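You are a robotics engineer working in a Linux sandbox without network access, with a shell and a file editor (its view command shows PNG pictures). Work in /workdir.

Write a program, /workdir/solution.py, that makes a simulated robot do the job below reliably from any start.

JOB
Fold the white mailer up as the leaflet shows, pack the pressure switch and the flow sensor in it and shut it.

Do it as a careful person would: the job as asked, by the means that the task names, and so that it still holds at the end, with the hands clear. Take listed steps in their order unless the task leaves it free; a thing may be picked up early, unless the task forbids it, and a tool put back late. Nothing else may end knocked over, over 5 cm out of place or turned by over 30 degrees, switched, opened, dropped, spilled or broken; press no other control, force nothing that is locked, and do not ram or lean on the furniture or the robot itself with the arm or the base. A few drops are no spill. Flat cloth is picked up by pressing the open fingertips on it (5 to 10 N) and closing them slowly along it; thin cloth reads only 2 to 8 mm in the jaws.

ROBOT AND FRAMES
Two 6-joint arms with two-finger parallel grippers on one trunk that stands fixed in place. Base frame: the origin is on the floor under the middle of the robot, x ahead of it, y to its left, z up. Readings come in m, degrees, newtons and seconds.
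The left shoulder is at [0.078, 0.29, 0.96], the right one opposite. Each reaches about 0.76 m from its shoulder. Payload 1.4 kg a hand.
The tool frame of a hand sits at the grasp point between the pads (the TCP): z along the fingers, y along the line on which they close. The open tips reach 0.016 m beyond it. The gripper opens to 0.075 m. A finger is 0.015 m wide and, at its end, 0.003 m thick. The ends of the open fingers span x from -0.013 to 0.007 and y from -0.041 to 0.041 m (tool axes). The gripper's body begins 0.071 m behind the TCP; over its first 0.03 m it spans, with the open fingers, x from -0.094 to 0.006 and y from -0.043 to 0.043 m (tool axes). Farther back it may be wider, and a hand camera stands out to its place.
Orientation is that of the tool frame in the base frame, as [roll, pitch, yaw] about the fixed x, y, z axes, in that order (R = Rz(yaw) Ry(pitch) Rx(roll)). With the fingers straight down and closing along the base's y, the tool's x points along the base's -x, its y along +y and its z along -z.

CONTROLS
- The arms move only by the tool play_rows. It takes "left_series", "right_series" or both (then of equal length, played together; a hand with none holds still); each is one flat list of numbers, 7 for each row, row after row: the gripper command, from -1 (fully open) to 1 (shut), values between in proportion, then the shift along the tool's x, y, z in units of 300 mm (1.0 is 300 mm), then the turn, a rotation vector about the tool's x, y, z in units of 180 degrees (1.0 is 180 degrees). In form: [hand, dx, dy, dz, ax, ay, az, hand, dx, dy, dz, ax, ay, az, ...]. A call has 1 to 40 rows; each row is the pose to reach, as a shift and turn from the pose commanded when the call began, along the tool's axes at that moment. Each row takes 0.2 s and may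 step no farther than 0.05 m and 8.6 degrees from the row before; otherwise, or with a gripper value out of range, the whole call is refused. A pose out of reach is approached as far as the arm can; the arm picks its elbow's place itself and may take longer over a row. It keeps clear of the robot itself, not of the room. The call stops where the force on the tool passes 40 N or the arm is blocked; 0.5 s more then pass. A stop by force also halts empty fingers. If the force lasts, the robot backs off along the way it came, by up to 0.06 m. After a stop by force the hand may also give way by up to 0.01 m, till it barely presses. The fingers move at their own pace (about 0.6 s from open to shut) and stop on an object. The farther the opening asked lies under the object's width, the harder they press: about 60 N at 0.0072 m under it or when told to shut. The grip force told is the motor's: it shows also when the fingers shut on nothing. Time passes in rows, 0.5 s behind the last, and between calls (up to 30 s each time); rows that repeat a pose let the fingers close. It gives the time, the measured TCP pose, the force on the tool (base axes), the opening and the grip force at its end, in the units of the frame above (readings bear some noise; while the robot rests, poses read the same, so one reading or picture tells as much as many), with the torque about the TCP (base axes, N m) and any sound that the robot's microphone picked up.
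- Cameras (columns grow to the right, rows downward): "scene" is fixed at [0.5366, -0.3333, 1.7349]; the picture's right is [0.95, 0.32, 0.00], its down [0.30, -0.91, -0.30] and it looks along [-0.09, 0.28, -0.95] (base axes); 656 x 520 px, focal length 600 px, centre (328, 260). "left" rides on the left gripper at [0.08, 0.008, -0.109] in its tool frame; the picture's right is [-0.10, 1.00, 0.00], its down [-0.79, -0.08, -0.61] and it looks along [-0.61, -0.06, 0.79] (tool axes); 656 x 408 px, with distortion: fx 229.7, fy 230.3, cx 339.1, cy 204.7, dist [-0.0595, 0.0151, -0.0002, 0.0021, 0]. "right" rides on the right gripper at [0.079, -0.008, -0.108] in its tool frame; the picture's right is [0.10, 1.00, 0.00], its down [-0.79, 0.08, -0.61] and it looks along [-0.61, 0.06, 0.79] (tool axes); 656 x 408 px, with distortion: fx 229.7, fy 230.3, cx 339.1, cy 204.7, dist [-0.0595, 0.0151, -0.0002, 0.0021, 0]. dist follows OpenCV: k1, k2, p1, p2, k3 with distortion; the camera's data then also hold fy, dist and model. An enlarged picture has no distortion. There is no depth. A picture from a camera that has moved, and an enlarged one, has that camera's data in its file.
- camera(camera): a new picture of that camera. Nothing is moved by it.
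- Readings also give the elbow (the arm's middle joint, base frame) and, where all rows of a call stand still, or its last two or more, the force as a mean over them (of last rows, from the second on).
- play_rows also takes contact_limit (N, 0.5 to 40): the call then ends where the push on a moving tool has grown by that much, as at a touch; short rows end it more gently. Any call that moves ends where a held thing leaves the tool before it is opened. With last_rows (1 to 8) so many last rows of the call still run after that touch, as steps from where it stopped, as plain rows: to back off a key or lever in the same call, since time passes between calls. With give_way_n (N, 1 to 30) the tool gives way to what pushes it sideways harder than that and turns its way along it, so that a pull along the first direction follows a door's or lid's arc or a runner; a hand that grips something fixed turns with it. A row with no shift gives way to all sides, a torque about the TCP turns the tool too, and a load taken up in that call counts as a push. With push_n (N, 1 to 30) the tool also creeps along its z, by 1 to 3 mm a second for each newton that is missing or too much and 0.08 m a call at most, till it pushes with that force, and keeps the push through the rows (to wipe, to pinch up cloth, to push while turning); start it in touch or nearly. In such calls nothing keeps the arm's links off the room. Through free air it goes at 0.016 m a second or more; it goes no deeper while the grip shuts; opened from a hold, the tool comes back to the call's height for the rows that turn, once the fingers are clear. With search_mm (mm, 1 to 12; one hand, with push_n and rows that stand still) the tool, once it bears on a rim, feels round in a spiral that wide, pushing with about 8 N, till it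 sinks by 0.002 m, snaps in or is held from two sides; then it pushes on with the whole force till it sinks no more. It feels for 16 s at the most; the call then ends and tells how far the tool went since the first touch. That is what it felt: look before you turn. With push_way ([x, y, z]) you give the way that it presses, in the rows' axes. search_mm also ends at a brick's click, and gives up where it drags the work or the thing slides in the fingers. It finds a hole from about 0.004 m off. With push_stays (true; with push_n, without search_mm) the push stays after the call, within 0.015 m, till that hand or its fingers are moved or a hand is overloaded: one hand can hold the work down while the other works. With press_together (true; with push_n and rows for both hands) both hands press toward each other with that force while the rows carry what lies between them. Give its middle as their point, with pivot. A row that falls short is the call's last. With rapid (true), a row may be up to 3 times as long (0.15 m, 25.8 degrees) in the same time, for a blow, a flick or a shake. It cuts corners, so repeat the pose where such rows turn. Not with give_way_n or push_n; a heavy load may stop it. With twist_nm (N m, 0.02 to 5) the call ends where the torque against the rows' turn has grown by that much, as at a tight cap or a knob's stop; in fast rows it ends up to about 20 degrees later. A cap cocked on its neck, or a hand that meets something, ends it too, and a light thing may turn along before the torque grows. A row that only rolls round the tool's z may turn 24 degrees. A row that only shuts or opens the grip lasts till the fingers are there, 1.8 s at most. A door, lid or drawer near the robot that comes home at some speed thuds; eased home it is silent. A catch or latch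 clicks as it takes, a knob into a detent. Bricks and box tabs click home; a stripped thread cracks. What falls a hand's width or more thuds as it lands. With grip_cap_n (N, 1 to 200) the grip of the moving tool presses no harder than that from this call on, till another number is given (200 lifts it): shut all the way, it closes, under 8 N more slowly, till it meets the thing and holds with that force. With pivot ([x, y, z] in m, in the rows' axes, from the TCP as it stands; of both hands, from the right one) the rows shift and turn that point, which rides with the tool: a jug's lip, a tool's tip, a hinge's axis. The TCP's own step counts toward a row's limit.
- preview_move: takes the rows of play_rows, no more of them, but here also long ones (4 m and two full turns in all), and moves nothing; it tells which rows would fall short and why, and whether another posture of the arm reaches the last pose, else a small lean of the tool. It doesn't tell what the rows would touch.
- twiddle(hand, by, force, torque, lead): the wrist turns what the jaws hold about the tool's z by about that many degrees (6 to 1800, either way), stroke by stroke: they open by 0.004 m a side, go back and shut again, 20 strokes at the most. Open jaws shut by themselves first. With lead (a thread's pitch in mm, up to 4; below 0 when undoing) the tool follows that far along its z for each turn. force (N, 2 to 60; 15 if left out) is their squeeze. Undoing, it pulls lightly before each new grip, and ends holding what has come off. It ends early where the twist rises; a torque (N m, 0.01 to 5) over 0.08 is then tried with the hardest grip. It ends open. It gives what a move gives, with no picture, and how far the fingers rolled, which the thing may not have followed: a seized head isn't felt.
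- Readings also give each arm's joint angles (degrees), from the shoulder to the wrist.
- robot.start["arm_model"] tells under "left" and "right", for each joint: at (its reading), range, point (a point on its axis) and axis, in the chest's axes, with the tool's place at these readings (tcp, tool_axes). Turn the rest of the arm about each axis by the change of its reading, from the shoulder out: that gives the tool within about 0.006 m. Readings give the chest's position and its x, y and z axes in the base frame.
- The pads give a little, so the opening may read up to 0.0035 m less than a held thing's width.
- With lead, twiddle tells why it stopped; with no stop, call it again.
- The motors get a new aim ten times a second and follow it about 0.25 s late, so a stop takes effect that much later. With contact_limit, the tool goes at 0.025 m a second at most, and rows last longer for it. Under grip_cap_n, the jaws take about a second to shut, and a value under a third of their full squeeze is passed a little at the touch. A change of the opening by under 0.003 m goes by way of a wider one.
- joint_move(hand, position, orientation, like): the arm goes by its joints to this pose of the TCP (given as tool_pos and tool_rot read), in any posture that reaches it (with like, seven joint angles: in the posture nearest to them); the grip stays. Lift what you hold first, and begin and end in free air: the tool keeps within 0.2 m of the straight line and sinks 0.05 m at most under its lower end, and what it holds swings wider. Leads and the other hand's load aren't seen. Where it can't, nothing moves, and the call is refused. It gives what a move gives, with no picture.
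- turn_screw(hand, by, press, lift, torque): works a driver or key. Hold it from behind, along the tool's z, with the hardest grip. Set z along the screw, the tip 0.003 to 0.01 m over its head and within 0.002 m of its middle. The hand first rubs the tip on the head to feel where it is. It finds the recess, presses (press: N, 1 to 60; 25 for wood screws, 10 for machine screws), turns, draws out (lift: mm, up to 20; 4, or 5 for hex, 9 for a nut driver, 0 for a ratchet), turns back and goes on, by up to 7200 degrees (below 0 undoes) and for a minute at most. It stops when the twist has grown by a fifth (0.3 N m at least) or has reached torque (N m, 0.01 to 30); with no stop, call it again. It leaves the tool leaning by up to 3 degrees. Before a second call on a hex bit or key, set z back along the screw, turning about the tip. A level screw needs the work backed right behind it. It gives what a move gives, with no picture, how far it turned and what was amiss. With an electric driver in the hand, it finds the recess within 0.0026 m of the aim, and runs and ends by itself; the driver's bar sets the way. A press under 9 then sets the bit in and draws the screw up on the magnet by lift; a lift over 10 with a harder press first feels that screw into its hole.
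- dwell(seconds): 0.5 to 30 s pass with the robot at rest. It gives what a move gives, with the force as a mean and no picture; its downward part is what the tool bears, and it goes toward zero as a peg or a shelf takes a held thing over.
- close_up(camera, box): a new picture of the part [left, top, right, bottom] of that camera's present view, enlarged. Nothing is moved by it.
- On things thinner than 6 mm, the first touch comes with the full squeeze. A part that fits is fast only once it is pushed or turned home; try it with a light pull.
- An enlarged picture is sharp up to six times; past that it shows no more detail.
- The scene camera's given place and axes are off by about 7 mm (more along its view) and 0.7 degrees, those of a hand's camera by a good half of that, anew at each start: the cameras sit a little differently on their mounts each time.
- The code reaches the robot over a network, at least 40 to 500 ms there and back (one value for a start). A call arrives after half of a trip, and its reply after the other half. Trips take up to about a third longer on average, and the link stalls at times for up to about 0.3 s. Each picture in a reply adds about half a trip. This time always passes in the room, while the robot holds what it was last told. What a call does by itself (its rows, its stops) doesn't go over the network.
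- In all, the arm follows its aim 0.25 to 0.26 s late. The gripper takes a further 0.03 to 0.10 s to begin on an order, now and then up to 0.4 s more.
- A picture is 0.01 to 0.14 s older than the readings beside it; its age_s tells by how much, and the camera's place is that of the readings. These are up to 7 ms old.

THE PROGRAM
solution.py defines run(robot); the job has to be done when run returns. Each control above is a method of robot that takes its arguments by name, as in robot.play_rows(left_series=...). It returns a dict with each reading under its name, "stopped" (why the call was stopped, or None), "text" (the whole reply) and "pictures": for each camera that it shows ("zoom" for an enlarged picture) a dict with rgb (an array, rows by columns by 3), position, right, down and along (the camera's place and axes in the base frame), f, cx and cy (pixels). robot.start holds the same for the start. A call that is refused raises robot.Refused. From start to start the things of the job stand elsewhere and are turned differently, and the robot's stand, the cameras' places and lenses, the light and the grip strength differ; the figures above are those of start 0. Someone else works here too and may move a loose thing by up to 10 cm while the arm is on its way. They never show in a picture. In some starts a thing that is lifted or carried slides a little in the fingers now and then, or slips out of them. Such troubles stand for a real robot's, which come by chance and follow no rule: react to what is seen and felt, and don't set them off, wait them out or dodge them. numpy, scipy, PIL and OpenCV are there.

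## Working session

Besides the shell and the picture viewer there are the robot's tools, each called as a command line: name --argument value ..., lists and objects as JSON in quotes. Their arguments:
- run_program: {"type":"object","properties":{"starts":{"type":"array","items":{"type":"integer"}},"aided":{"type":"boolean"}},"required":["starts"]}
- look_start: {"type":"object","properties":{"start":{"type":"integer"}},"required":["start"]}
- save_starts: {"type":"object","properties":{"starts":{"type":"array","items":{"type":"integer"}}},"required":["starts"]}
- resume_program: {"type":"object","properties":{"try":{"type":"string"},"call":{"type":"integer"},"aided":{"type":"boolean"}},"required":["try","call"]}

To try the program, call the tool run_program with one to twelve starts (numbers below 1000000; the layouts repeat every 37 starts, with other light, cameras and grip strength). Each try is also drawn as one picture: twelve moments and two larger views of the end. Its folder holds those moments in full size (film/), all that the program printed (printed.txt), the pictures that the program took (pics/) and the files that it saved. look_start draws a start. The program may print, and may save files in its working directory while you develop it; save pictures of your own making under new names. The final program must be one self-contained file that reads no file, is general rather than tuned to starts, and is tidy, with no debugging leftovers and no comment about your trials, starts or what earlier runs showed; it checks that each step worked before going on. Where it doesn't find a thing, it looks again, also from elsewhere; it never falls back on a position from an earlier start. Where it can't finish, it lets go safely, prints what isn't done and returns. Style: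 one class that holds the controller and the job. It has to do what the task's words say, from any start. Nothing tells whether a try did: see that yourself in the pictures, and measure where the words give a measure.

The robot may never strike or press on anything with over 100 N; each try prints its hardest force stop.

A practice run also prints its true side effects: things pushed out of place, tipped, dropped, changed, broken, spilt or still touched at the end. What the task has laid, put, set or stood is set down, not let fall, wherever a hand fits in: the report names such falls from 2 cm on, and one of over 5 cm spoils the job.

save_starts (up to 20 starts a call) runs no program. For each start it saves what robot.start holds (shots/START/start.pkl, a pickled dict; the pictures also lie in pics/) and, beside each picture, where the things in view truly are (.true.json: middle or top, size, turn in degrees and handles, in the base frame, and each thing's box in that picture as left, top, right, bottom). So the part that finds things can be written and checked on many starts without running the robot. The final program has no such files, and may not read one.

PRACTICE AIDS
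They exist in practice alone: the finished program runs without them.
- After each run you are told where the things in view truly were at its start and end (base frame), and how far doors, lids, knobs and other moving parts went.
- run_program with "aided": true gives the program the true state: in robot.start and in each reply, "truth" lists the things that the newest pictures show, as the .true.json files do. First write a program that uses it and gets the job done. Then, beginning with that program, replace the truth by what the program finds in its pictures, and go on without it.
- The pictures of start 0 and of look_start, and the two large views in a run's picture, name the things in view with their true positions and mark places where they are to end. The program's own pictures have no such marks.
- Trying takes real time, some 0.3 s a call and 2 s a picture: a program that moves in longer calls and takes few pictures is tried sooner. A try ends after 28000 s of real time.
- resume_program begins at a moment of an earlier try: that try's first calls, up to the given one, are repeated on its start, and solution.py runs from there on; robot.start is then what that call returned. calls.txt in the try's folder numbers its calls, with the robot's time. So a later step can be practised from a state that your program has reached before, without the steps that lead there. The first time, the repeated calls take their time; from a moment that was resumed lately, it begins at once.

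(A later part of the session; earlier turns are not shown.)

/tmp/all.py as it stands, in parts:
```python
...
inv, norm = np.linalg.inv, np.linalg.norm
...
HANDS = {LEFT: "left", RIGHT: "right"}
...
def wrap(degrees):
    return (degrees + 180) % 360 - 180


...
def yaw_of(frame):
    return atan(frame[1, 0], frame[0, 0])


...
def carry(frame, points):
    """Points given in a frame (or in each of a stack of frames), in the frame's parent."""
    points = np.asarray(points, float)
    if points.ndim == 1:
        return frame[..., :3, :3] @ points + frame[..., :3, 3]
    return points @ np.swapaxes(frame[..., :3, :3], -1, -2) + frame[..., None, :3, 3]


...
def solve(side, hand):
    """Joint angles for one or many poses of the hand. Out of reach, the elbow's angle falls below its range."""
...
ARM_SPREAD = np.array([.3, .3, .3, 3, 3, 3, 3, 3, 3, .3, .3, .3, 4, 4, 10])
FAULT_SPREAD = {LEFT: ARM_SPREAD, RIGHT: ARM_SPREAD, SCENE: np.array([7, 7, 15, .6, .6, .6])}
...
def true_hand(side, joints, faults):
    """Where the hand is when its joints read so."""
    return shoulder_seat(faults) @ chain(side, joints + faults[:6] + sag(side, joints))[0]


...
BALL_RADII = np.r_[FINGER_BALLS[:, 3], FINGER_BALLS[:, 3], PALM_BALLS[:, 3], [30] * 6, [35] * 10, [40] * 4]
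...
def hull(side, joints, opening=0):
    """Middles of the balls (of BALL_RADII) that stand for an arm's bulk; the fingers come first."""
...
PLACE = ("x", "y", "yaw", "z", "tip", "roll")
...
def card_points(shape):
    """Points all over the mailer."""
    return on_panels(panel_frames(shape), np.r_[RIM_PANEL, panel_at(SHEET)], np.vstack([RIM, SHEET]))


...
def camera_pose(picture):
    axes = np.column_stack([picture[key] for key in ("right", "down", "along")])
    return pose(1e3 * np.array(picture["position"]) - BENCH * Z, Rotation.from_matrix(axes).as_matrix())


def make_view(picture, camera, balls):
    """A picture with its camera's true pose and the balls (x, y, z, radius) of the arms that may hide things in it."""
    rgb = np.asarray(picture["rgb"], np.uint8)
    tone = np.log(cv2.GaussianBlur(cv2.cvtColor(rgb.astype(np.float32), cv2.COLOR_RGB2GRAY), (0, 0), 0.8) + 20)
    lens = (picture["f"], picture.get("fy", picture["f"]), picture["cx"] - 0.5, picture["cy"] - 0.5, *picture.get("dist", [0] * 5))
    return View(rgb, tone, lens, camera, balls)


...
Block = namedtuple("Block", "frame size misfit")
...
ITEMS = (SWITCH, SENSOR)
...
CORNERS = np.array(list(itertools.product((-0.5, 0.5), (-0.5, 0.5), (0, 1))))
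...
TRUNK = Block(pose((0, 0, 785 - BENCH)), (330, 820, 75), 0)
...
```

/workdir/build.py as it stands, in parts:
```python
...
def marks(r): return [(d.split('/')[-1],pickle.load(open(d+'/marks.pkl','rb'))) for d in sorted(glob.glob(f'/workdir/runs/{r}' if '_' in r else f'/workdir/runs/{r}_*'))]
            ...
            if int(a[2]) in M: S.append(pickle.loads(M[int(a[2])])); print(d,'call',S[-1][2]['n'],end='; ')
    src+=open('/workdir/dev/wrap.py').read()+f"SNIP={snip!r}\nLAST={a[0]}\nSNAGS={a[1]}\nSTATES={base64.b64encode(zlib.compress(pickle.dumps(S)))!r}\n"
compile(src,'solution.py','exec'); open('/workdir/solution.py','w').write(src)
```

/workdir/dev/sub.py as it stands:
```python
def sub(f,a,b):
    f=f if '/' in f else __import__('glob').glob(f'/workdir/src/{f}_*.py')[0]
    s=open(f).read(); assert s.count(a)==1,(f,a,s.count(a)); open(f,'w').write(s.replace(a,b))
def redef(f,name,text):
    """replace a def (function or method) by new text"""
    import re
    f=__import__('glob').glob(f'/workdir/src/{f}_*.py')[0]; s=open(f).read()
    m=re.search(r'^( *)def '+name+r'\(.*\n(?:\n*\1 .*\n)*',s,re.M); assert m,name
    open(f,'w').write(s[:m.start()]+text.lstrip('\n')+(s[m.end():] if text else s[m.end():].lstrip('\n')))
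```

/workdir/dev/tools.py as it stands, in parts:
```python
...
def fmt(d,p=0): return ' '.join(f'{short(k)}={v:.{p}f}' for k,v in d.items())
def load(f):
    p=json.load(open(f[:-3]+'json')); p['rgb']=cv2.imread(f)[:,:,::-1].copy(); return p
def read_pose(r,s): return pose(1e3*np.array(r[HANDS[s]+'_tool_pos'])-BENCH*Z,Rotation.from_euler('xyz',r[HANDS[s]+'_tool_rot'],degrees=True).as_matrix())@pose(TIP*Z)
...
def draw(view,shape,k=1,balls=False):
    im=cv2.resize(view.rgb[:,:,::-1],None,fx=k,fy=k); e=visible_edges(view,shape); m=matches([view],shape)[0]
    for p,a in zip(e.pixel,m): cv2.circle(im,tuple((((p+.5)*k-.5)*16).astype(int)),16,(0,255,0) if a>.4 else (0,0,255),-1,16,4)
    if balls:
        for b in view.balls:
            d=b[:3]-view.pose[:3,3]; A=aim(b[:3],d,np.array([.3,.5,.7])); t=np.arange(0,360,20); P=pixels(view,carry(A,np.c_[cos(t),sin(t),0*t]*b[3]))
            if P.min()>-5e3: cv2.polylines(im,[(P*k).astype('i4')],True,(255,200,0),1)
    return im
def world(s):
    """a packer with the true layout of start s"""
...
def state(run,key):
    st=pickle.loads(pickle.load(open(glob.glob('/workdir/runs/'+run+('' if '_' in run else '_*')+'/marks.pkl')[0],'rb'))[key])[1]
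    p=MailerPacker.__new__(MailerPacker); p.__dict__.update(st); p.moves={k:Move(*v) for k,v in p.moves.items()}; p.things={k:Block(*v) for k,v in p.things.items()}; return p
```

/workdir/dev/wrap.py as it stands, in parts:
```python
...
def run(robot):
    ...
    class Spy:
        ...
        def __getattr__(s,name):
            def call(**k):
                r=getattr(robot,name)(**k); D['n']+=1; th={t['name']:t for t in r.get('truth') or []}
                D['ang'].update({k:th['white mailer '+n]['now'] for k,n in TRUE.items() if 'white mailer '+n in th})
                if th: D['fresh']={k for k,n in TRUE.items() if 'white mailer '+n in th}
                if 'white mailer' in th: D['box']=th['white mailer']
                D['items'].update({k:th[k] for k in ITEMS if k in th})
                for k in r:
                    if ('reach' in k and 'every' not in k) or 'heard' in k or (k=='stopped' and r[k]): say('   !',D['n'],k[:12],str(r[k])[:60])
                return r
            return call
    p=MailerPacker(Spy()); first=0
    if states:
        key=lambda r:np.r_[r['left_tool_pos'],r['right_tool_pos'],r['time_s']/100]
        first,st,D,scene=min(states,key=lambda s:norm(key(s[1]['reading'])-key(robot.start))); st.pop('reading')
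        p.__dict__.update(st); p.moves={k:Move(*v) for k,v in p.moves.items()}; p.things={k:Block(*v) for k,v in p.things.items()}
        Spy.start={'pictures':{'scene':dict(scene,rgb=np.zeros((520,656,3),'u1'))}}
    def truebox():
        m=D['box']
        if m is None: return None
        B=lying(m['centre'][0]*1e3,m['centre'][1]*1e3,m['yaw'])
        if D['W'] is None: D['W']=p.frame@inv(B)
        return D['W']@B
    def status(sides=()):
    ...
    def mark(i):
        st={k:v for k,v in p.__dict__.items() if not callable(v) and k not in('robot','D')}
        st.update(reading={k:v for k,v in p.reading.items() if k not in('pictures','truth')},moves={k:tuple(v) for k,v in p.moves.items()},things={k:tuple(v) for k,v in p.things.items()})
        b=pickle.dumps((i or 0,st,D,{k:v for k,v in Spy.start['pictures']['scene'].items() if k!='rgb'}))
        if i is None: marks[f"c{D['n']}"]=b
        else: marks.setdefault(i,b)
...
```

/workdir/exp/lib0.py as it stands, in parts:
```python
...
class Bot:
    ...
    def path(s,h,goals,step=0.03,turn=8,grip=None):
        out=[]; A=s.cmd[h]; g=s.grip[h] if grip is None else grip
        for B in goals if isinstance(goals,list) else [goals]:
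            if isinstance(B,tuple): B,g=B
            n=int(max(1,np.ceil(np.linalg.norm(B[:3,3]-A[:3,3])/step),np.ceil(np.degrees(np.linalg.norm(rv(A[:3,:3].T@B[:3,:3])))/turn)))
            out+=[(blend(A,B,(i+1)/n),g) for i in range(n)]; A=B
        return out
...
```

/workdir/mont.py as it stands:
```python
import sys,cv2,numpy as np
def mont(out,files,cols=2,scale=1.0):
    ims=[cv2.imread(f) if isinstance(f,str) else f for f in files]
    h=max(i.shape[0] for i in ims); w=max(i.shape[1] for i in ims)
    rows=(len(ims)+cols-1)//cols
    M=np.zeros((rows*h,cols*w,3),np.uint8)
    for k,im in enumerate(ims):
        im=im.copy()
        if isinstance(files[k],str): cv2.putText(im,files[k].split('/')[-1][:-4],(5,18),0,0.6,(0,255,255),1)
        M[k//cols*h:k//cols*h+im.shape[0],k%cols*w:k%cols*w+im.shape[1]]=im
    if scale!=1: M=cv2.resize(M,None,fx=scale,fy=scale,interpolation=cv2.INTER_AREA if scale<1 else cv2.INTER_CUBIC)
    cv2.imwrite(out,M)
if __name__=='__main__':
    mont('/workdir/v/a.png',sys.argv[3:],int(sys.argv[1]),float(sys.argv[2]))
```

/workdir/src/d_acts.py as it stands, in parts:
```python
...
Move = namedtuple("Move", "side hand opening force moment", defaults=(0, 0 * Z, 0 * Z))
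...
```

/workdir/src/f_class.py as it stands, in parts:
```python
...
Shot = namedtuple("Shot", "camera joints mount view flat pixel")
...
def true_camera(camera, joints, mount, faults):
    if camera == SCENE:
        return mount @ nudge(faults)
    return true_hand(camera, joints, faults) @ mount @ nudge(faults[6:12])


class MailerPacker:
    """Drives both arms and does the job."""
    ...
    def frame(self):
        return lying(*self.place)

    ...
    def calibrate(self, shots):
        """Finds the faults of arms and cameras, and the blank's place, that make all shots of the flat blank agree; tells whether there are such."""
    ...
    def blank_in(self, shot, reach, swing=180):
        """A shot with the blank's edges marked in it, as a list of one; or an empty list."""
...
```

```bash
cd /workdir && python3 - <<'E'
exec(open('dev/sub.py').read())
W='/workdir/dev/wrap.py'
sub(W,"things={k:tuple(v) for k,v in p.things.items()})","things={k:tuple(v) for k,v in p.things.items()},last_pick=p.last_pick and [tuple(m) for m in p.last_pick])")
sub(W,"p.things={k:Block(*v) for k,v in p.things.items()}","p.things={k:Block(*v) for k,v in p.things.items()}; p.last_pick=p.last_pick and [Move(*m) for m in p.last_pick]")
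sub(W,"""                D['items'].update({k:th[k] for k in ITEMS if k in th})
""","""                D['items'].update({k:th[k] for k in ITEMS if k in th})
                for k in ITEMS:
                    if k in th:
                        c=np.array(th[k]['centre'])*1e3; o=D.setdefault('was',{}).setdefault(k,c)
                        if norm(c-o)>5 and max(c[2],o[2])<765: say('   MOVED',D['n'],k[:4],(c-o).round())
                        if norm(c-o)>5: D['was'][k]=c
""")
E
sed -n '/== 4/,/== 7/p' runs/110_start1/out.txt | cut -c1-190; sed -n '/== 10/,$p' runs/110_start1/out.txt | cut -c1-190 | head -24
```

```text
== 4 fold the right ears in t=302 cpu=55
225 approach: box(-1, 2, 0, 0) LOOK 0.85/633 feL~0(-9) feR~0(-9)
226 take: L(-45 -59 30)+1-0+2 o2.4 F3 box(-1, 0, 1, 0)
227 leave: L(-45 -79 103)+0+1-2 o32.4 F1
230 approach: box(-1, 3, 0, 0) front? LOOK 0.87/700 feL~0(-9) feR~0
231 take: L(-56 101 98)-1+0+1 o2.2 F3 box(-1, 2, 0, 1)
   station 440,4,-78 2.0 from 464,-44,-74
232 carry_for: L(-56 101 98)+1+0+1 o2.2 F4 box(2, 0, 0, 1) back=62
233 steady: L(-56 70 108)-3-11-7 o2.2 F1 box(-1, -26, 0, 0) back=67 lid=9
236 approach: box(1, 0, 0, 0) front? LOOK 0.85/596 feL~0 feR~0
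239 approach: box(0, -1, 0, 0) front? LOOK 0.84/598 feL~0 feR~0(-9)
241 fold_ears: R(125 -53 79)-1-1-2 o0.0 F1 front=86 back=69 lid=7 beR=73 feR=88 front?
243 fold_ears: box(-2, -1, 0, 0) front? LOOK 0.91/695 front~72 feL~0
== 5 raise the right wall t=344 cpu=60
244 steady: L(-56 70 108)-3-5-5 o2.2 F7 box(-1, -10, 0, 0) back=74 lid=4 front?
247 approach: box(-2, -2, 0, 0) front? LOOK 0.89/686 front~72 feL~0
249 crease_side: L(-58 79 108)-3-4-4 o2.2 F5 R(190 -3 100)+0-1-1 o0.0 F1 box(-3, 2, 0, 0) front=72 topR=11 outR=46 front?
251 crease_side: box(-3, -2, 0, 0) front? LOOK 0.90/755 feL~0
== 6 fold the left ears in t=362 cpu=62
   station 400,16,-86 2.9 from 411,-3,-79
253 carry_for: L(-58 76 108)-1+0+1 o2.2 F2 box(1, 4, 0, 2) back=76 lid=2
256 approach: box(-1, 0, 0, 2) front? LOOK 0.87/698 feL~0
257 take: R(56 73 108)+1-1-2 o2.2 F4 box(-1, 1, 0, 1) front?
258 leave: L(-120 81 151)-1-0-3 o32.1 F3 front?
   station 390,-20,-98 2.9 from 403,15,-85
260 carry_for: R(56 73 108)+0-1-1 o2.2 F4 box(-2, -1, 0, 2)
261 steady: R(56 70 108)+4-6-6 o2.2 F5 box(2, -8, 0, 0)
264 approach: box(0, 0, 0, 0) front? LOOK 0.85/522 feL~0
266 fold_ears: L(-125 -56 79)-0-1-1 o0.0 F2 box(3, -15, 0, 0) back=71 lid=5 beL=76 front?
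268 fold_ears: box(0, 2, 0, 0) front? LOOK 0.88/642 front~60 feL~0(-9)
268 do_job: L(-129 -39 79)-0-1-1 o0.0 F2 R(51 95 108)+6-13-8 o2.2 F2 front? SNAG an ear does not stay in ['fold_ears']
278 inspect: box(-1, 2, 0, 0) front=60 back=65 lid=1 front? back? LOOK 0.86/1244 feL~0(-9)
== 6 fold the left ears in t=430 cpu=69
281 approach: box(2, 1, 0, 0) LOOK 0.91/866 feL~0
282 take: R(56 96 100)+0+1+0 o2.2 F3
   station 370,-20,-106 2.2 from 361,-22,-101
283 carry_for: R(56 96 100)-1-2+1 o1.9 F4 box(1, -4, 0, 0)
284 steady: R(56 70 108)+4-8-4 o2.2 F8 box(5, -20, 0, 0) back=70 lid=7
287 approach: box(3, -1, -1, 0) front? LOOK 0.84/543 feL~0
290 approach: box(-1, -1, -1, 0) front? LOOK 0.85/537 feL~0
   ! 292 stopped stopped in row 6 (left hand): the force on the tool passed i
294 do_job: L(-93 -64 16)+0+0+0 o42.9 F3 R(54 83 107)+0+0+0 o1.9 F4 box(-1, 7, -1, 0) front=87 back=74 lid=4 feL=29 SNAG stopped in row 6 (left hand): the force on the tool passed its limit 
305 inspect: box(0, 0, 1, 0) front=77 back=65 lid=1 feL=25 outR=40 front? back? LOOK 0.88/1283
== 6 fold the left ears in t=487 cpu=75
308 approach: box(2, 0, 0, 0) LOOK 0.91/837
309 take: R(56 96 100)+1-1+1 o2.2 F2
310 steady: R(56 70 108)+3-10-2 o2.2 F6 box(6, -20, 0, 0) back=72 lid=5
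313 approach: box(-2, 0, -1, 0) front? LOOK 0.87/553
316 approach: box(-4, 0, -1, 0) front? LOOK 0.89/545
318 fold_ears: L(-125 -49 79)-1-0-2 o0.0 F2 box(-4, -2, -1, 0) front=81 feL=88 front?
320 fold_ears: box(-1, 0, 0, 0) front? LOOK 0.90/677 front~73
== 7 raise the left wall t=519 cpu=78
== 10 pack the first item t=662 cpu=109
   station 380,148,-82 2.9 from 413,117,-82
384 carry_for: R(84 -3 32)-0+1+1 o8.6 F3 box(5, -2, 0, 0)
   ! 385 right hand o row 7 (row 7: the arm would meet the robot's body; short by 
386 leave: R(85 -65 75)-2+14-9 o31.6 F0
395 approach: box(-13, -94, -1, 32) LOOK 0.33/191*
395 do_job: L(-263 -102 192)+0+1+0 o0.0 F1 R(-26 -7 105)+0-3+2 o31.3 F3 SNAG the mailer could not be made out ['pack_next', 'approach', 'look', 'make_out']
407 inspect: LOOK 0.45/524*
415 inspect: box(-1, 0, 0, 32) LOOK 0.51/633* front~96(90) back~66(89) lid~-14(-6) outR~95(90)
                                     ~~~~~~~~^^
  File "solution.py", line 1990, in do_job
    step()
    ~~~~^^
  File "solution.py", line 2084, in w
    mark(i); say(f"== {i} {words} t={p.reading['time_s']:.0f} cpu={time.process_time():.0f}")
    ~~~~^^^
  File "solution.py", line 2078, in mark
    b=pickle.dumps((i or 0,st,D,{k:v for k,v in Spy.start['pictures']['scene'].items() if k!='rgb'}))
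_pickle.PicklingError: Can't pickle <class '<run_path>.Move'>: import of module '<run_path>' failed

== end t=747 cpu=142
```

```bash
cd /workdir && cat > dev/moved.py <<'E'
import pickle,glob,sys,numpy as np
for d in sorted(glob.glob(f'/workdir/runs/{sys.argv[1]}_*')):
    M=pickle.load(open(d+'/marks.pkl','rb')); was={}; o=[]
    lines={l.split()[0]:l.split()[1] for l in open(d+'/out.txt') if l[0].isdigit()}
    for k in sorted((k for k in M if isinstance(k,str)),key=lambda k:int(k[1:])):
        D=pickle.loads(M[k])[2]
        for n,t in D['items'].items():
            c=np.array(t['centre'])*1e3; w=was.setdefault(n,c)
            if np.linalg.norm(c-w)>3: o.append(f"{k} {lines.get(k[1:],'')}{n[0]}{(c-w)[:2].round().astype(int)}"); was[n]=c
    print(d[-8:],*o)
E
python3 dev/moved.py 110; head -12 runs/110_start20/out.txt | cut -c1-150; for s in 1 10 14 17 21 31 4; do echo "# $s"; sed -n '/== 2/,/== 3/p' runs/110_start$s/out.txt | grep "fold_front" | tail -6 | grep -v LOOK | cut -c1-150; done
```

```text
0_start1
_start10
_start14
_start17 c177 fold_back:p[ 36 -66] c177 fold_back:f[ 16 -35]
_start20
_start21 c151 fold_back:p[ 15 -32] c151 fold_back:f[ 14 -25]
_start31 c134 fold_back:p[ 14 -22] c134 fold_back:f[ 15 -18]
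0_start4 c289 fold_back:p[ 13 -23] c289 fold_back:f[ 33 -43]
== 0 find the mailer t=0 cpu=0
   cal 9 [ 1.9  1.9 -0.6  1.9] [ 0.  0.  0. -0.]
   REJECTED 12 [ 1.9  1.9 -0.5  1.9] [-6.1 -1.1  2.8 -5.8]
   REJECTED 12 [ 1.9  1.9 -0.5  1.9] [-6.1 -1.1  2.8 -5.8]
   REJECTED 12 [ 1.9  1.9 -0.5  1.9] [-6.1 -1.1  2.8 -5.8]
   REJECTED 12 [ 1.9  1.9 -0.5  1.9] [-6.1 -1.1  2.8 -5.8]
40 do_job: L(-323 208 190)+6+2-3 o0.0 F1 R(-83 -528 184)+1-2+1 o0.0 F1 box(0, 0, 0, 0) front? SNAG the right camera did not make the blank out ['surve
== 0 find the mailer t=79 cpu=22
   cal 9 [ 1.9  1.9 -0.5  0.9] [-0.  0. -0.  0.]
   REJECTED 12 [ 1.9  1.9 -0.5  0.9] [-6.1 -1.   2.8 -7.4]
   ! 68 stopped stopped in row 6 (right hand): the arm was blocked; the comm
   REJECTED 12 [ 1.9  1.9 -0.5  0.9] [-6.1 -1.   2.8 -7.4]
# 1
199 fold_front: L(20 20 6)-4+1-1 o0.0 F23 ^1.1 R(30 -23 36)-2-4-3 o0.0 F6 box(0, 3, 0, 0) front=129
200 fold_front: R(30 -19 31)-2-5-2 o0.0 F10 front=136 feL=-2 feR=-2
201 fold_front: R(30 -15 27)-3-6-0 o0.0 F15 box(-1, 4, 0, 0) front=141 feL=-12 feR=-12
202 fold_front: R(30 -12 21)-4-6+2 o0.0 F20 box(-1, 5, 0, 0) front=146 feL=-24 feR=-24
203 fold_front: L(-6 20 71)-1+1+0 o0.0 F3 ^1.1 R(30 -104 63)+0-1-1 o0.0 F3 box(-1, 4, 0, 0) front=77 feL=-9 feR=-9
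# 10
94 fold_front: L(20 20 6)-6-0+1 o0.0 F24 ^3.9 R(30 -23 36)-4-4-3 o0.0 F6 box(-1, 3, 1, 0) front=130
95 fold_front: R(30 -19 31)-3-5-2 o0.0 F11 front=137 feL=-4 feR=-4
96 fold_front: R(30 -15 27)-4-7-0 o0.0 F15 front=142 feL=-13 feR=-13
97 fold_front: R(30 -12 21)-4-7+3 o0.0 F19 front=146 feL=-24 feR=-24
98 fold_front: L(-6 20 71)+1+1+3 o0.0 F2 ^3.9 R(30 -104 63)+1+1-2 o0.0 F3 front=77 feL=-9 feR=-9
# 14
115 fold_front: L(20 20 6)-3-1-2 o0.0 F19 ^1.3 R(30 -23 36)-2-7-6 o0.0 F7 box(0, 1, 1, 0) front=135
116 fold_front: R(30 -19 31)-3-8-4 o0.0 F16 front=139 feL=-8 feR=-8
117 fold_front: R(30 -15 27)-3-8-2 o0.0 F18 box(-1, 4, 2, 0) front=143 feL=-17 feR=-17
118 fold_front: L(-6 20 71)+1+2+0 o0.0 F2 ^1.3 R(30 -104 63)+1-0-2 o0.0 F1 front=74 feL=-4 feR=-4
# 17
157 fold_front: L(20 20 6)-3+1-2 o0.0 F21 ^0.8 R(30 -23 36)-1-4-3 o0.0 F7 box(-2, 0, 0, 0) front=132
158 fold_front: R(30 -19 31)-2-5-1 o0.0 F10 front=136 feL=-3 feR=-3
159 fold_front: R(30 -15 27)-3-7+1 o0.0 F14 front=140 feL=-10 feR=-10
160 fold_front: R(30 -12 21)-3-8+3 o0.0 F19 box(-2, 1, 0, 0) front=144 feL=-20 feR=-20
161 fold_front: L(-6 20 71)+1-2-1 o0.0 F2 ^0.8 R(30 -104 63)+2+0-2 o0.0 F2 front=78 feL=-7 feR=-7
# 21
131 fold_front: L(20 20 6)-4-0-2 o0.0 F22 ^1.6 R(30 -23 36)-1-5-6 o0.0 F8 front=134
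132 fold_front: R(30 -19 31)-2-7-3 o0.0 F12 front=137 feL=-4 feR=-4
133 fold_front: R(30 -15 27)-2-9-1 o0.0 F15 box(-1, 2, 0, 0) front=141 feL=-11 feR=-11
134 fold_front: R(30 -12 21)-3-9+2 o0.0 F18 box(0, 2, 0, 0) front=144 feL=-20 feR=-20
135 fold_front: L(-6 20 71)+1+0+1 o0.0 F1 ^1.6 R(30 -104 63)+1-0-2 o0.0 F2 front=80 feL=-7 feR=-7
# 31
115 fold_front: L(20 20 6)-5+0-3 o0.0 F19 ^1.4 R(30 -23 36)-3-3-3 o0.0 F7 box(-1, 4, 0, 0) front=129
116 fold_front: R(30 -19 31)-2-4-2 o0.0 F11 front=136 feL=-3 feR=-3
117 fold_front: R(30 -15 27)-3-6+0 o0.0 F15 front=141 feL=-11 feR=-11
118 fold_front: L(-6 20 71)+2+1+1 o0.0 F3 ^1.4 R(30 -104 63)+1+1-2 o0.0 F2 front=73 feL=-0 feR=-0
# 4
259 fold_front: L(20 20 6)-5+4+0 o0.0 F21 ^2.5 box(0, 1, 1, 1) front=30 back=36
262 fold_front: L(20 20 6)-4+2-0 o0.0 F19 ^2.5 R(30 -23 36)-3-5-4 o0.0 F7 box(0, 3, 1, 0) front=133
263 fold_front: R(30 -19 31)-3-7-2 o0.0 F11 front=137 feL=-4 feR=-4
264 fold_front: R(30 -15 27)-4-8+1 o0.0 F14 front=140 feL=-11 feR=-11
267 do_job: L(23 25 9)+0+0+0 o0.0 F2 ^2.5 R(25 -22 32)+0+0+0 o0.0 F3 box(-2, 15, 2, 0) front=126 feL=-2 feR=-2 SNAG stopped in row 1 (left hand): the 
```

```bash
cd /workdir && for s in 17 31; do sed -n '/== 3/,/== 4/p' runs/110_start$s/out.txt | cut -c1-150; done; cat > /tmp/t.py <<'E'
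exec(open('/workdir/dev/tools.py').read())
p=state('110_start31',3); print(fmt(p.shape)); print([(k,B.frame[:3,3].round(),round(yaw_of(B.frame))) for k,B in p.things.items()])
E
python3 /tmp/t.py
```

```text
== 3 fold the back wall up t=250 cpu=42
168 approach: box(-2, -1, 0, 0) LOOK 0.89/568 feL~0(-7) feR~0(-7)
169 take: R(45 -58 31)-1+0+0 o2.2 F3 box(-1, -1, 0, 0)
   station 380,184,-34 2.2 from 370,117,-8
170 carry_for: R(45 -58 31)+1-1+1 o2.2 F2 box(0, -1, -1, 0)
173 approach: box(-1, -2, 0, 0) LOOK 0.86/493 front~74(78) feL~0 feR~0(-7)
174 take: L(-99 74 25)+1+7+2 o2.4 F16 box(8, -8, -3, 0) front=80 back=39 beL=-4
175 leave: R(45 -74 104)+2-0-4 o32.3 F1 box(12, -13, -2, 0) front=78 back=43 beL=-1
   station 520,112,-30 2.6 from 381,185,-35
177 fold_back: L(-99 58 33)+10+5+10 o1.8 F4 box(21, -1, -3, 1) back=78 lid=-3 wingL=-5
178 leave: L(-156 68 80)+2+2+0 o31.9 F2 box(21, -1, -3, 0) back=64 wingL=-1
180 fold_back: box(-1, -1, 0, 0) LOOK 0.89/697 feL~0(-7) feR~0
== 4 fold the right ears in t=289 cpu=47
== 3 fold the back wall up t=190 cpu=40
125 approach: box(-2, 0, -1, 0) LOOK 0.89/505
126 take: R(45 -61 30)+1+0-0 o2.4 F1 box(-3, -1, -1, 0)
   station 390,52,-42 2.7 from 387,59,-33
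127 carry_for: R(45 -61 30)+0+1+0 o2.4 F2 box(-4, 0, 0, 0)
130 approach: box(0, 0, 0, 0) LOOK 0.90/524
131 take: L(-99 74 25)+1+3+3 o2.1 F14 box(8, -3, -3, 0) back=45 lid=-6 wingL=-7
132 leave: R(49 -84 102)+1-1-4 o32.5 F2 box(9, -9, -4, 0)
   station 520,52,-30 3.3 from 387,55,-41
134 fold_back: L(-99 58 33)+7+2+7 o2.1 F6 box(15, -11, -11, 11) back=80 lid=-10 beL=12 outL=3 topL=7 wingL=-10
135 leave: L(-156 68 80)+2-0-3 o31.8 F2 box(7, -18, -10, 0) back=58 lid=-0 beL=10 outL=1 topL=1 wingL=-0
137 fold_back: box(-3, -1, 0, 0) LOOK 0.82/580 beL~0(10)
== 4 fold the right ears in t=228 cpu=48
x=386 y=59 yaw=-33 z=0 back=35 tip=0 front=72 lid=0
[('leaflet', array([772., 347.,  81.]), -41), ('pressure switch', array([ 632., -208.,    3.]), 81), ('flow sensor', array([ 718., -235.,    3.]), 71), ('tray', array([ 672., -224.,    9.]), -14)]
```

```bash
cd /workdir && python3 dev/moved.py 107; grep -h "fold_back: L" runs/107_*/out.txt runs/110_*/out.txt | cut -c1-150; cat > /tmp/t.py <<'E'
exec(open('/workdir/dev/tools.py').read())
ims=[]
for s,g in ((17,(520,112,-30)),(31,(520,52,-30))):
    p=state(f'110_start{s}',3); im=np.full((520,520,3),255,'u1')
    px=lambda P:np.c_[260-P[:,1]*.5+40,480-P[:,0]*.5].astype('i4')
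    for k,B in dict(p.things,trunk=TRUNK).items():
        P=carry(B.frame,CORNERS*B.size); cv2.polylines(im,[cv2.convexHull(px(P))],True,(200,100,0),1)
    P=card_points(dict(zip(PLACE,g),back=144,front=75))
    for q in px(P): cv2.circle(im,tuple(q),1,(0,0,255),-1)
    ims.append(im)
cv2.imwrite('/workdir/v/a.png',np.hstack(ims))
E
python3 /tmp/t.py
```

```text
7_start1
_start14
_start17 c128 slide:p[ -6 -31] c128 slide:f[ -6 -30] c149 slide:p[-4 -9] c149 slide:f[ -3 -10] c191 slide:p[-2 -3] c191 slide:f[-1 -4] c205 get_under_front:f[16 15] c220 inspect:f[10 18]
_start21
_start25 c109 slide:p[  5 -13] c109 slide:f[  2 -25] c228 get_under_front:f[7 8] c230 get_under_front:p[2 7] c230 get_under_front:f[ 4 23] c231 get_under_front:p[0 4] c231 get_under_front:f[0 4] c243 fold_front:f[1 3]
_start33
7_start4 c338 carry_for:p[-15 -19] c338 carry_for:f[-23 -13]
7_start9
124 fold_back: L(-99 58 33)+3+1+2 o2.0 F4 box(3, 3, 1, 0) back=79
299 fold_back: L(-99 58 33)+3+4+4 o2.0 F6 box(3, 1, -3, 3) back=79 beL=2 outL=3
330 fold_back: L(-99 58 33)+4+2+4 o2.0 F7 box(4, 1, -2, 2) back=79 beL=2 outL=2
186 fold_back: L(-99 58 33)+3+0+4 o2.0 F3 box(7, -2, -1, 1) back=78
219 fold_back: L(-99 58 33)+10+8+10 o1.9 F5 box(24, 15, 3, 1) back=80 lid=-4 beL=-5 wingL=-12
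114 fold_back: L(-99 58 33)+9+5+8 o2.0 F5 box(23, 12, 3, 1) back=80 lid=-4 beL=-4 wingL=-9
127 fold_back: L(-99 58 33)+6+2+5 o2.0 F3 box(22, 4, 3, 0) back=79 beL=-3 wingL=-1 lid=0
177 fold_back: L(-99 58 33)+10+5+10 o1.8 F4 box(21, -1, -3, 1) back=78 lid=-3 wingL=-5
151 fold_back: L(-99 58 33)+6+2+5 o1.7 F9 box(15, -9, -5, 1) back=79 beL=5 wingL=-7
134 fold_back: L(-99 58 33)+7+2+7 o2.1 F6 box(15, -11, -11, 11) back=80 lid=-10 beL=12 outL=3 topL=7 wingL=-10
289 fold_back: L(-99 58 33)+5+1+6 o1.8 F6 box(21, -1, -1, 0) back=78
```

View /workdir/v/a.png

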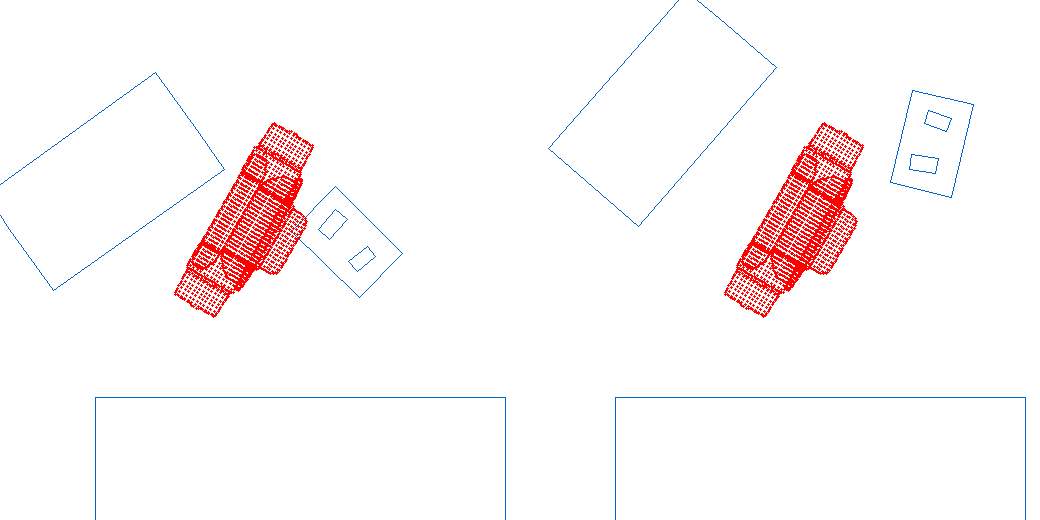

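```bash
cd /workdir && ls runs/110_start20/pics | head -24 | tr '\n' ' '; cat > /tmp/t.py <<'E'
exec(open('/workdir/dev/tools.py').read())
S=pickle.load(open('/workdir/shots/20/start.pkl','rb'))
mount={s:inv(read_pose(S,s))@camera_pose(S['pictures'][HANDS[s]]) for s in HANDS}
p=MailerPacker.__new__(MailerPacker); p.faults={c:np.zeros(len(s)) for c,s in FAULT_SPREAD.items()}; p.shape=dict(x=482,y=92,yaw=-17)
F=sorted(glob.glob('/workdir/runs/110_start20/pics/*.png')); shots=[]; ims=[]
real=least_squares
def least_squares(*a,**k):
    global R; R=real(*a,**k); return R
for f in F:
    n=int(os.path.basename(f)[:3]); cam=f.split('_')[-1][:-4]
    if n>40 or cam=='scene' or n==0 or (cam=='zoom' and shots): continue
    pic=load(f); s={'left':-1,'right':1,'zoom':0}[cam]
    if s: j=solve(s,camera_pose(pic)@inv(mount[s])); m=mount[s]; B=np.c_[hull(s,solve(s,true_hand(s,j,p.faults[s]))),BALL_RADII]
    else: j=None; m=camera_pose(pic); B=np.zeros((0,4))
    eye=true_camera(s,j,m,p.faults[s]); B=B[norm(B[:,:3]-eye[:3,3],axis=1)>50]
    new=p.blank_in(Shot(s,j,m,make_view(pic,eye,B),None,None),100,24)
    if not new: print(n,cam,'none'); continue
    more=shots+new; ok=p.calibrate(more); r=R.fun[:-36].reshape(-1,2)/.7; parts=np.split(norm(r,axis=1),np.cumsum([len(x.flat) for x in more])[:-1])
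    if s>0: print(n,cam,ok,j.round(),np.array([np.median(x) for x in parts])[8:],np.abs(R.x[3:]).max().round(1),np.abs(R.x[3:]).argmax(),(R.x[18:33]*ARM_SPREAD)[3:6])
    if ok or s>0: shots=more
    if s>0: ims.append(draw(more[-1].view._replace(pose=true_camera(s,j,m,p.faults[s])),p.shape))
ims+=[ims[0]*0]*(-len(ims)%3); cv2.imwrite('/workdir/v/a.png',cv2.resize(np.vstack([np.hstack(ims[i:i+3]) for i in range(0,len(ims),3)]),None,fx=.7,fy=.7))
E
python3 /tmp/t.py
```

```text
000_left.json 000_left.png 000_right.json 000_right.png 000_scene.json 000_scene.png 008_scene.json 008_scene.png 009_scene.json 009_scene.png 010_zoom.json 010_zoom.png 011_zoom.json 011_zoom.png 014_left.json 014_left.png 016_left.json 016_left.png 019_left.json 019_left.png 021_left.json 021_left.png 024_left.json 024_left.png 10 zoom none
35 right True [47. 36. 82. 28. 89. -4.] [0.2 0.3] 2.7 27 [-6.1 -1.5  3. ]
38 right True [  25.   16.  128.   -1.   60. -105.] [0.2 0.1 0.3] 4.4 27 [-6.1 -1.1  2.8]
40 right False [ 55.  17. 120.   4. 103. -66.] [0.2 0.2 0.5 0.5] 4.8 27 [-6.6 -0.6  3.2]
```

```bash
cd /workdir && cat > dev/recal.py <<'E'
exec(open('/workdir/dev/tools.py').read())
real=least_squares
def least_squares(*a,**k):
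    global R; R=real(*a,**k); return R
def shots_of(run,last=50):
    st=int(run.split('start')[1]); S=pickle.load(open(f'/workdir/shots/{st}/start.pkl','rb'))
    mount={s:inv(read_pose(S,s))@camera_pose(S['pictures'][HANDS[s]]) for s in HANDS}
    p=MailerPacker.__new__(MailerPacker); p.faults={c:np.zeros(len(s)) for c,s in FAULT_SPREAD.items()}; p.shape=dict(world(st).shape); shots=[]
    for f in sorted(glob.glob(f'/workdir/runs/{run}/pics/*.png')):
        n=int(os.path.basename(f)[:3]); cam=f.split('_')[-1][:-4]
        if n>last or cam in('scene','zoom') or n==0: continue
        pic=load(f); s={'left':-1,'right':1}[cam]
        if sum(x.camera==s for x in shots)==8 or (s<0 and any(x.camera>0 for x in shots)): continue
        j=solve(s,camera_pose(pic)@inv(mount[s])); m=mount[s]; B=np.c_[hull(s,solve(s,true_hand(s,j,p.faults[s]))),BALL_RADII]
        eye=true_camera(s,j,m,p.faults[s]); B=B[norm(B[:,:3]-eye[:3,3],axis=1)>50]
        shots+=p.blank_in(Shot(s,j,m,make_view(pic,eye,B),None,None),100,24)
    return p,shots
E
cat > /tmp/t.py <<'E'
exec(open('/workdir/dev/recal.py').read())
for run in sys.argv[1:]:
  p,shots=shots_of(run); base=ARM_SPREAD.copy(); start=dict(p.shape)
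  for k in (.3,1.5):
    ARM_SPREAD[:3]=k; p.shape=dict(start); p.faults={c:np.zeros(len(s)) for c,s in FAULT_SPREAD.items()}; p.calibrate(shots); x=R.x[3:]*np.concatenate(list(FAULT_SPREAD.values()))
    print(run,len(shots),k,'cost %.0f'%R.cost,R.x[:3]-[start[k] for k in PLACE[:3]]); print('   L',x[:15]); print('   R',x[15:30])
E
python3 /tmp/t.py 110_start20 110_start1 & python3 /tmp/t.py 110_start10 110_start31 >/tmp/o2; wait; cat /tmp/o2
```

```text
110_start20 13 0.3 cost 74 [5.2 8.9 0.2]
   L [ 0.1 -0.1  0.   2.   1.9 -0.6 -1.6 -1.9 -3.8  0.2  0.1  0.2 12.3  4.2  1.8]
   R [  1.2  -1.    0.2  -5.7  -0.4   3.9   0.9  -4.5  16.    0.1  -0.    0.  -12.3  -4.2   0.7]
110_start20 13 1.5 cost 60 [ 1.4 23.1  2.1]
   L [-1.7 -0.1  0.   2.   1.9 -0.6 -1.6 -1.9 -3.8  0.2  0.2  0.2  2.4  5.3  1.7]
   R [ 3.2 -1.3  0.3 -5.8 -0.4  4.1  0.7 -4.5 16.7  0.2 -0.   0.  -2.4 -5.3 -0.9]
110_start1 12 0.3 cost 33 [3.4 1.7 0.3]
   L [  0.3  -0.3  -0.3  -2.7   1.8   2.3   2.2   1.2  -4.5  -0.2  -0.2  -0.3 -10.2   0.8   1.7]
   R [-0.1  0.1 -0.1  1.  -1.5 -0.7 -1.3  4.3 -2.8 -0.4 -0.2 -0.1 10.2 -0.8  0.8]
110_start1 12 1.5 cost 27 [ 5.5 -3.8 -1.1]
   L [ 1.9 -0.4 -0.8 -2.1  1.9  2.4  2.5  1.2 -4.5 -0.2 -0.2 -0.3 -2.5  1.1 -0.5]
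   R [-1.6  0.3 -0.2  1.1 -1.5 -0.7 -1.2  4.5 -3.1 -0.4 -0.2 -0.1  2.5 -1.1  0.9]
110_start10 15 0.3 cost 69 [-0.1  3.8  1. ]
   L [-0.3  0.1  0.8 -1.6 -0.5  1.4  3.5 -2.3  4.5 -0.6 -0.  -0.1 -2.9  5.2  8.9]
   R [-0.5  0.2  0.3 -1.  -3.1  0.8  0.5 -1.5 -2.4  0.  -0.2 -0.2  2.9 -5.2  3.1]
110_start10 15 1.5 cost 63 [0.9 2.3 0.6]
   L [-0.1  0.1  0.9 -1.8 -0.5  1.2  3.5 -2.3  4.7 -0.6 -0.  -0.1 -1.   4.6  9.5]
   R [-1.   0.2  0.3 -1.  -3.1  0.7  0.5 -1.5 -2.5 -0.  -0.2 -0.2  1.  -4.6  3.4]
110_start31 14 0.3 cost 43 [-5.3  5.   0.3]
   L [-0.4 -0.4 -0.2  2.4  0.1 -1.5  1.  -3.2  5.7  0.2 -0.1 -0.1  0.4  1.7 -1.7]
   R [ -0.4   0.1  -0.2   0.2  -3.4  -2.7   0.2   1.3 -12.1   0.2  -0.2  -0.2  -0.4  -1.7  -0.3]
110_start31 14 1.5 cost 40 [-4.7  5.4  0.4]
   L [-0.7 -0.4 -0.3  2.4  0.1 -1.5  1.  -3.2  5.7  0.2 -0.1 -0.1 -0.2  0.6 -2.1]
   R [ -0.4   0.3  -0.3   0.2  -3.5  -3.    0.4   1.4 -12.8   0.2  -0.2  -0.2   0.2  -0.6   0.2]
```

```bash
cd /workdir && for s in 10 14 17 21 31 4; do echo "# $s"; sed -n '/== 4/,/== 9/p' runs/110_start$s/out.txt | grep "steady:\|fold_ears: [LR]" | sed 's/ front?//; s/o[0-9.]* //g' | cut -c1-120; done
```

```text
# 10
128 steady: L(-56 70 108)-2-9-2 F7 box(-1, -18, 0, 0) back=71 lid=6
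136 fold_ears: R(125 -50 79)+0+1-2 F3 box(-3, -1, 0, 0) front=88 beR=72 feR=88
139 steady: L(-56 70 108)-2-7-1 F7 box(-1, -13, 0, 0)
154 steady: R(56 70 108)+1-4-5 F7 box(-1, -7, 0, 0) lid=2
182 steady: R(56 70 108)+3-10-2 F8 box(1, -23, 0, 0) back=70 lid=7
208 steady: R(56 70 108)+2-9-3 F8 box(2, -24, 0, 0) back=69 lid=8
216 fold_ears: L(-125 -49 79)-0-1-2 F2 box(-8, 0, 0, 0) front=87 feL=88 beL=80
219 steady: R(56 70 108)+2-6-2 F10 box(0, -18, 0, 1)
232 steady: R(56 63 109)-1+4+0 F11 box(-4, 6, 1, 1) back=84 lid=1 beR=78
# 14
136 steady: L(-56 70 108)-2-8-6 F5 box(-5, -14, 1, 0) back=74 lid=3
144 fold_ears: R(125 -54 79)+2+0-2 F1 box(2, -2, 1, 0) front=87 feR=88 beR=75
147 steady: L(-56 70 108)-3-6-6 F5 box(-4, -9, 1, 0)
162 steady: R(56 70 108)+2-6-7 F5 box(3, -8, 0, 0)
167 fold_ears: L(-125 -58 79)+3-4-1 F4 box(-6, -5, 0, 24) back=93 feL=-1 beL=78 outR=42 lid=8 beR=88
186 steady: R(56 70 108)+4-9-7 F5 box(3, -15, 1, 0) back=74
212 steady: R(56 70 108)+3-9-3 F8 box(5, -21, 1, 0) back=70 lid=6
220 fold_ears: L(-125 -52 79)-0-1-2 F2 box(-3, -1, 0, 0) front=84 feL=88
223 steady: R(56 70 108)+3-7-2 F7 box(4, -14, 0, 0) back=73
233 steady: R(56 63 109)-1-1-0 F9 box(-2, -4, 1, 1) back=81
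# 17
186 steady: L(-56 70 108)-1-4-2 F4 box(-1, -9, 0, 0) back=75 lid=3
191 fold_ears: R(125 -54 79)-0-0-2 F4 box(0, -3, 0, 0) front=87 beR=73 feR=88
196 steady: L(-56 70 108)-0+2-1 F11 box(-1, 4, 0, 0) back=79
213 steady: R(56 70 108)+2-4-3 F7 box(0, -7, 0, 0)
218 fold_ears: L(-125 -55 79)+0+1-2 F3 box(-2, -3, 0, 0) front=92 beL=74 feL=88
221 steady: R(56 70 108)+2-4-3 F4 box(2, -8, 0, 0) lid=1
231 steady: R(56 63 109)+2+2-4 F9 box(1, 4, -1, 0) back=82 beL=76 beR=76 outR=40
# 21
160 steady: L(-56 70 108)-2-4-4 F6 box(-2, -10, 0, 0) back=74 lid=4
165 fold_ears: R(125 -48 79)+0-1-3 F2 box(1, -4, -1, 0) front=89 beR=75 feR=88
168 steady: L(-56 70 108)-1-1-3 F9 box(1, -1, 0, 0) back=78 lid=2
203 steady: R(56 70 108)+12-15-17 F4 box(3, 9, 0, 6) back=72
208 fold_ears: L(-125 -42 79)-1-0-1 F2 box(1, -16, 0, 0) front=68 back=70 lid=5 beL=77
227 steady: R(56 70 108)+2-8-2 F10 box(2, -20, 0, 0) back=71 lid=7
235 fold_ears: L(-125 -67 78)-1+0-1 F1 box(-4, 7, -2, 0) front=72 feL=9
# 31
143 steady: L(-56 70 108)-3-10-3 F8 box(-4, -23, 0, 0) back=69 lid=7
151 fold_ears: R(125 -57 79)+0-1-3 F2 box(-1, -2, 0, 0) front=69 feR=88 beR=72
154 steady: L(-56 70 108)-3-8-3 F11 box(-3, -19, 0, 0)
174 steady: R(56 70 108)+1-5-3 F7 box(1, -10, 0, 0)
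179 fold_ears: L(-125 -61 79)-1-0-1 F1 box(-3, -3, -1, 0) front=86 feL=88 beL=74
182 steady: R(56 70 108)-0-4-4 F9 box(0, -7, 0, 0)
192 steady: R(56 63 109)+0-1-2 F9 box(1, -3, 0, 0) back=81 beR=74 outR=40
# 4
298 steady: L(-56 70 108)-2-4-3 F7 box(-2, -11, 1, 0) back=73 lid=6
303 fold_ears: R(125 -54 79)-0+1-1 F3 front=86 beR=76 feR=88
306 steady: L(-56 70 108)-1+0-2 F10 back=77 lid=3
323 steady: R(56 70 108)-2-3-0 F9 box(-6, -7, 1, 1) back=75
328 fold_ears: L(-125 -57 79)-0-0-1 F1 box(2, -5, -1, 0) front=85 back=71 lid=7 beL=71 feL=88
331 steady: R(56 70 108)+2-0-1 F12 box(-1, -2, 0, 0) back=75 lid=4
341 steady: R(56 63 109)+2-0-1 F12 box(-1, -1, 0, 0) back=79
```

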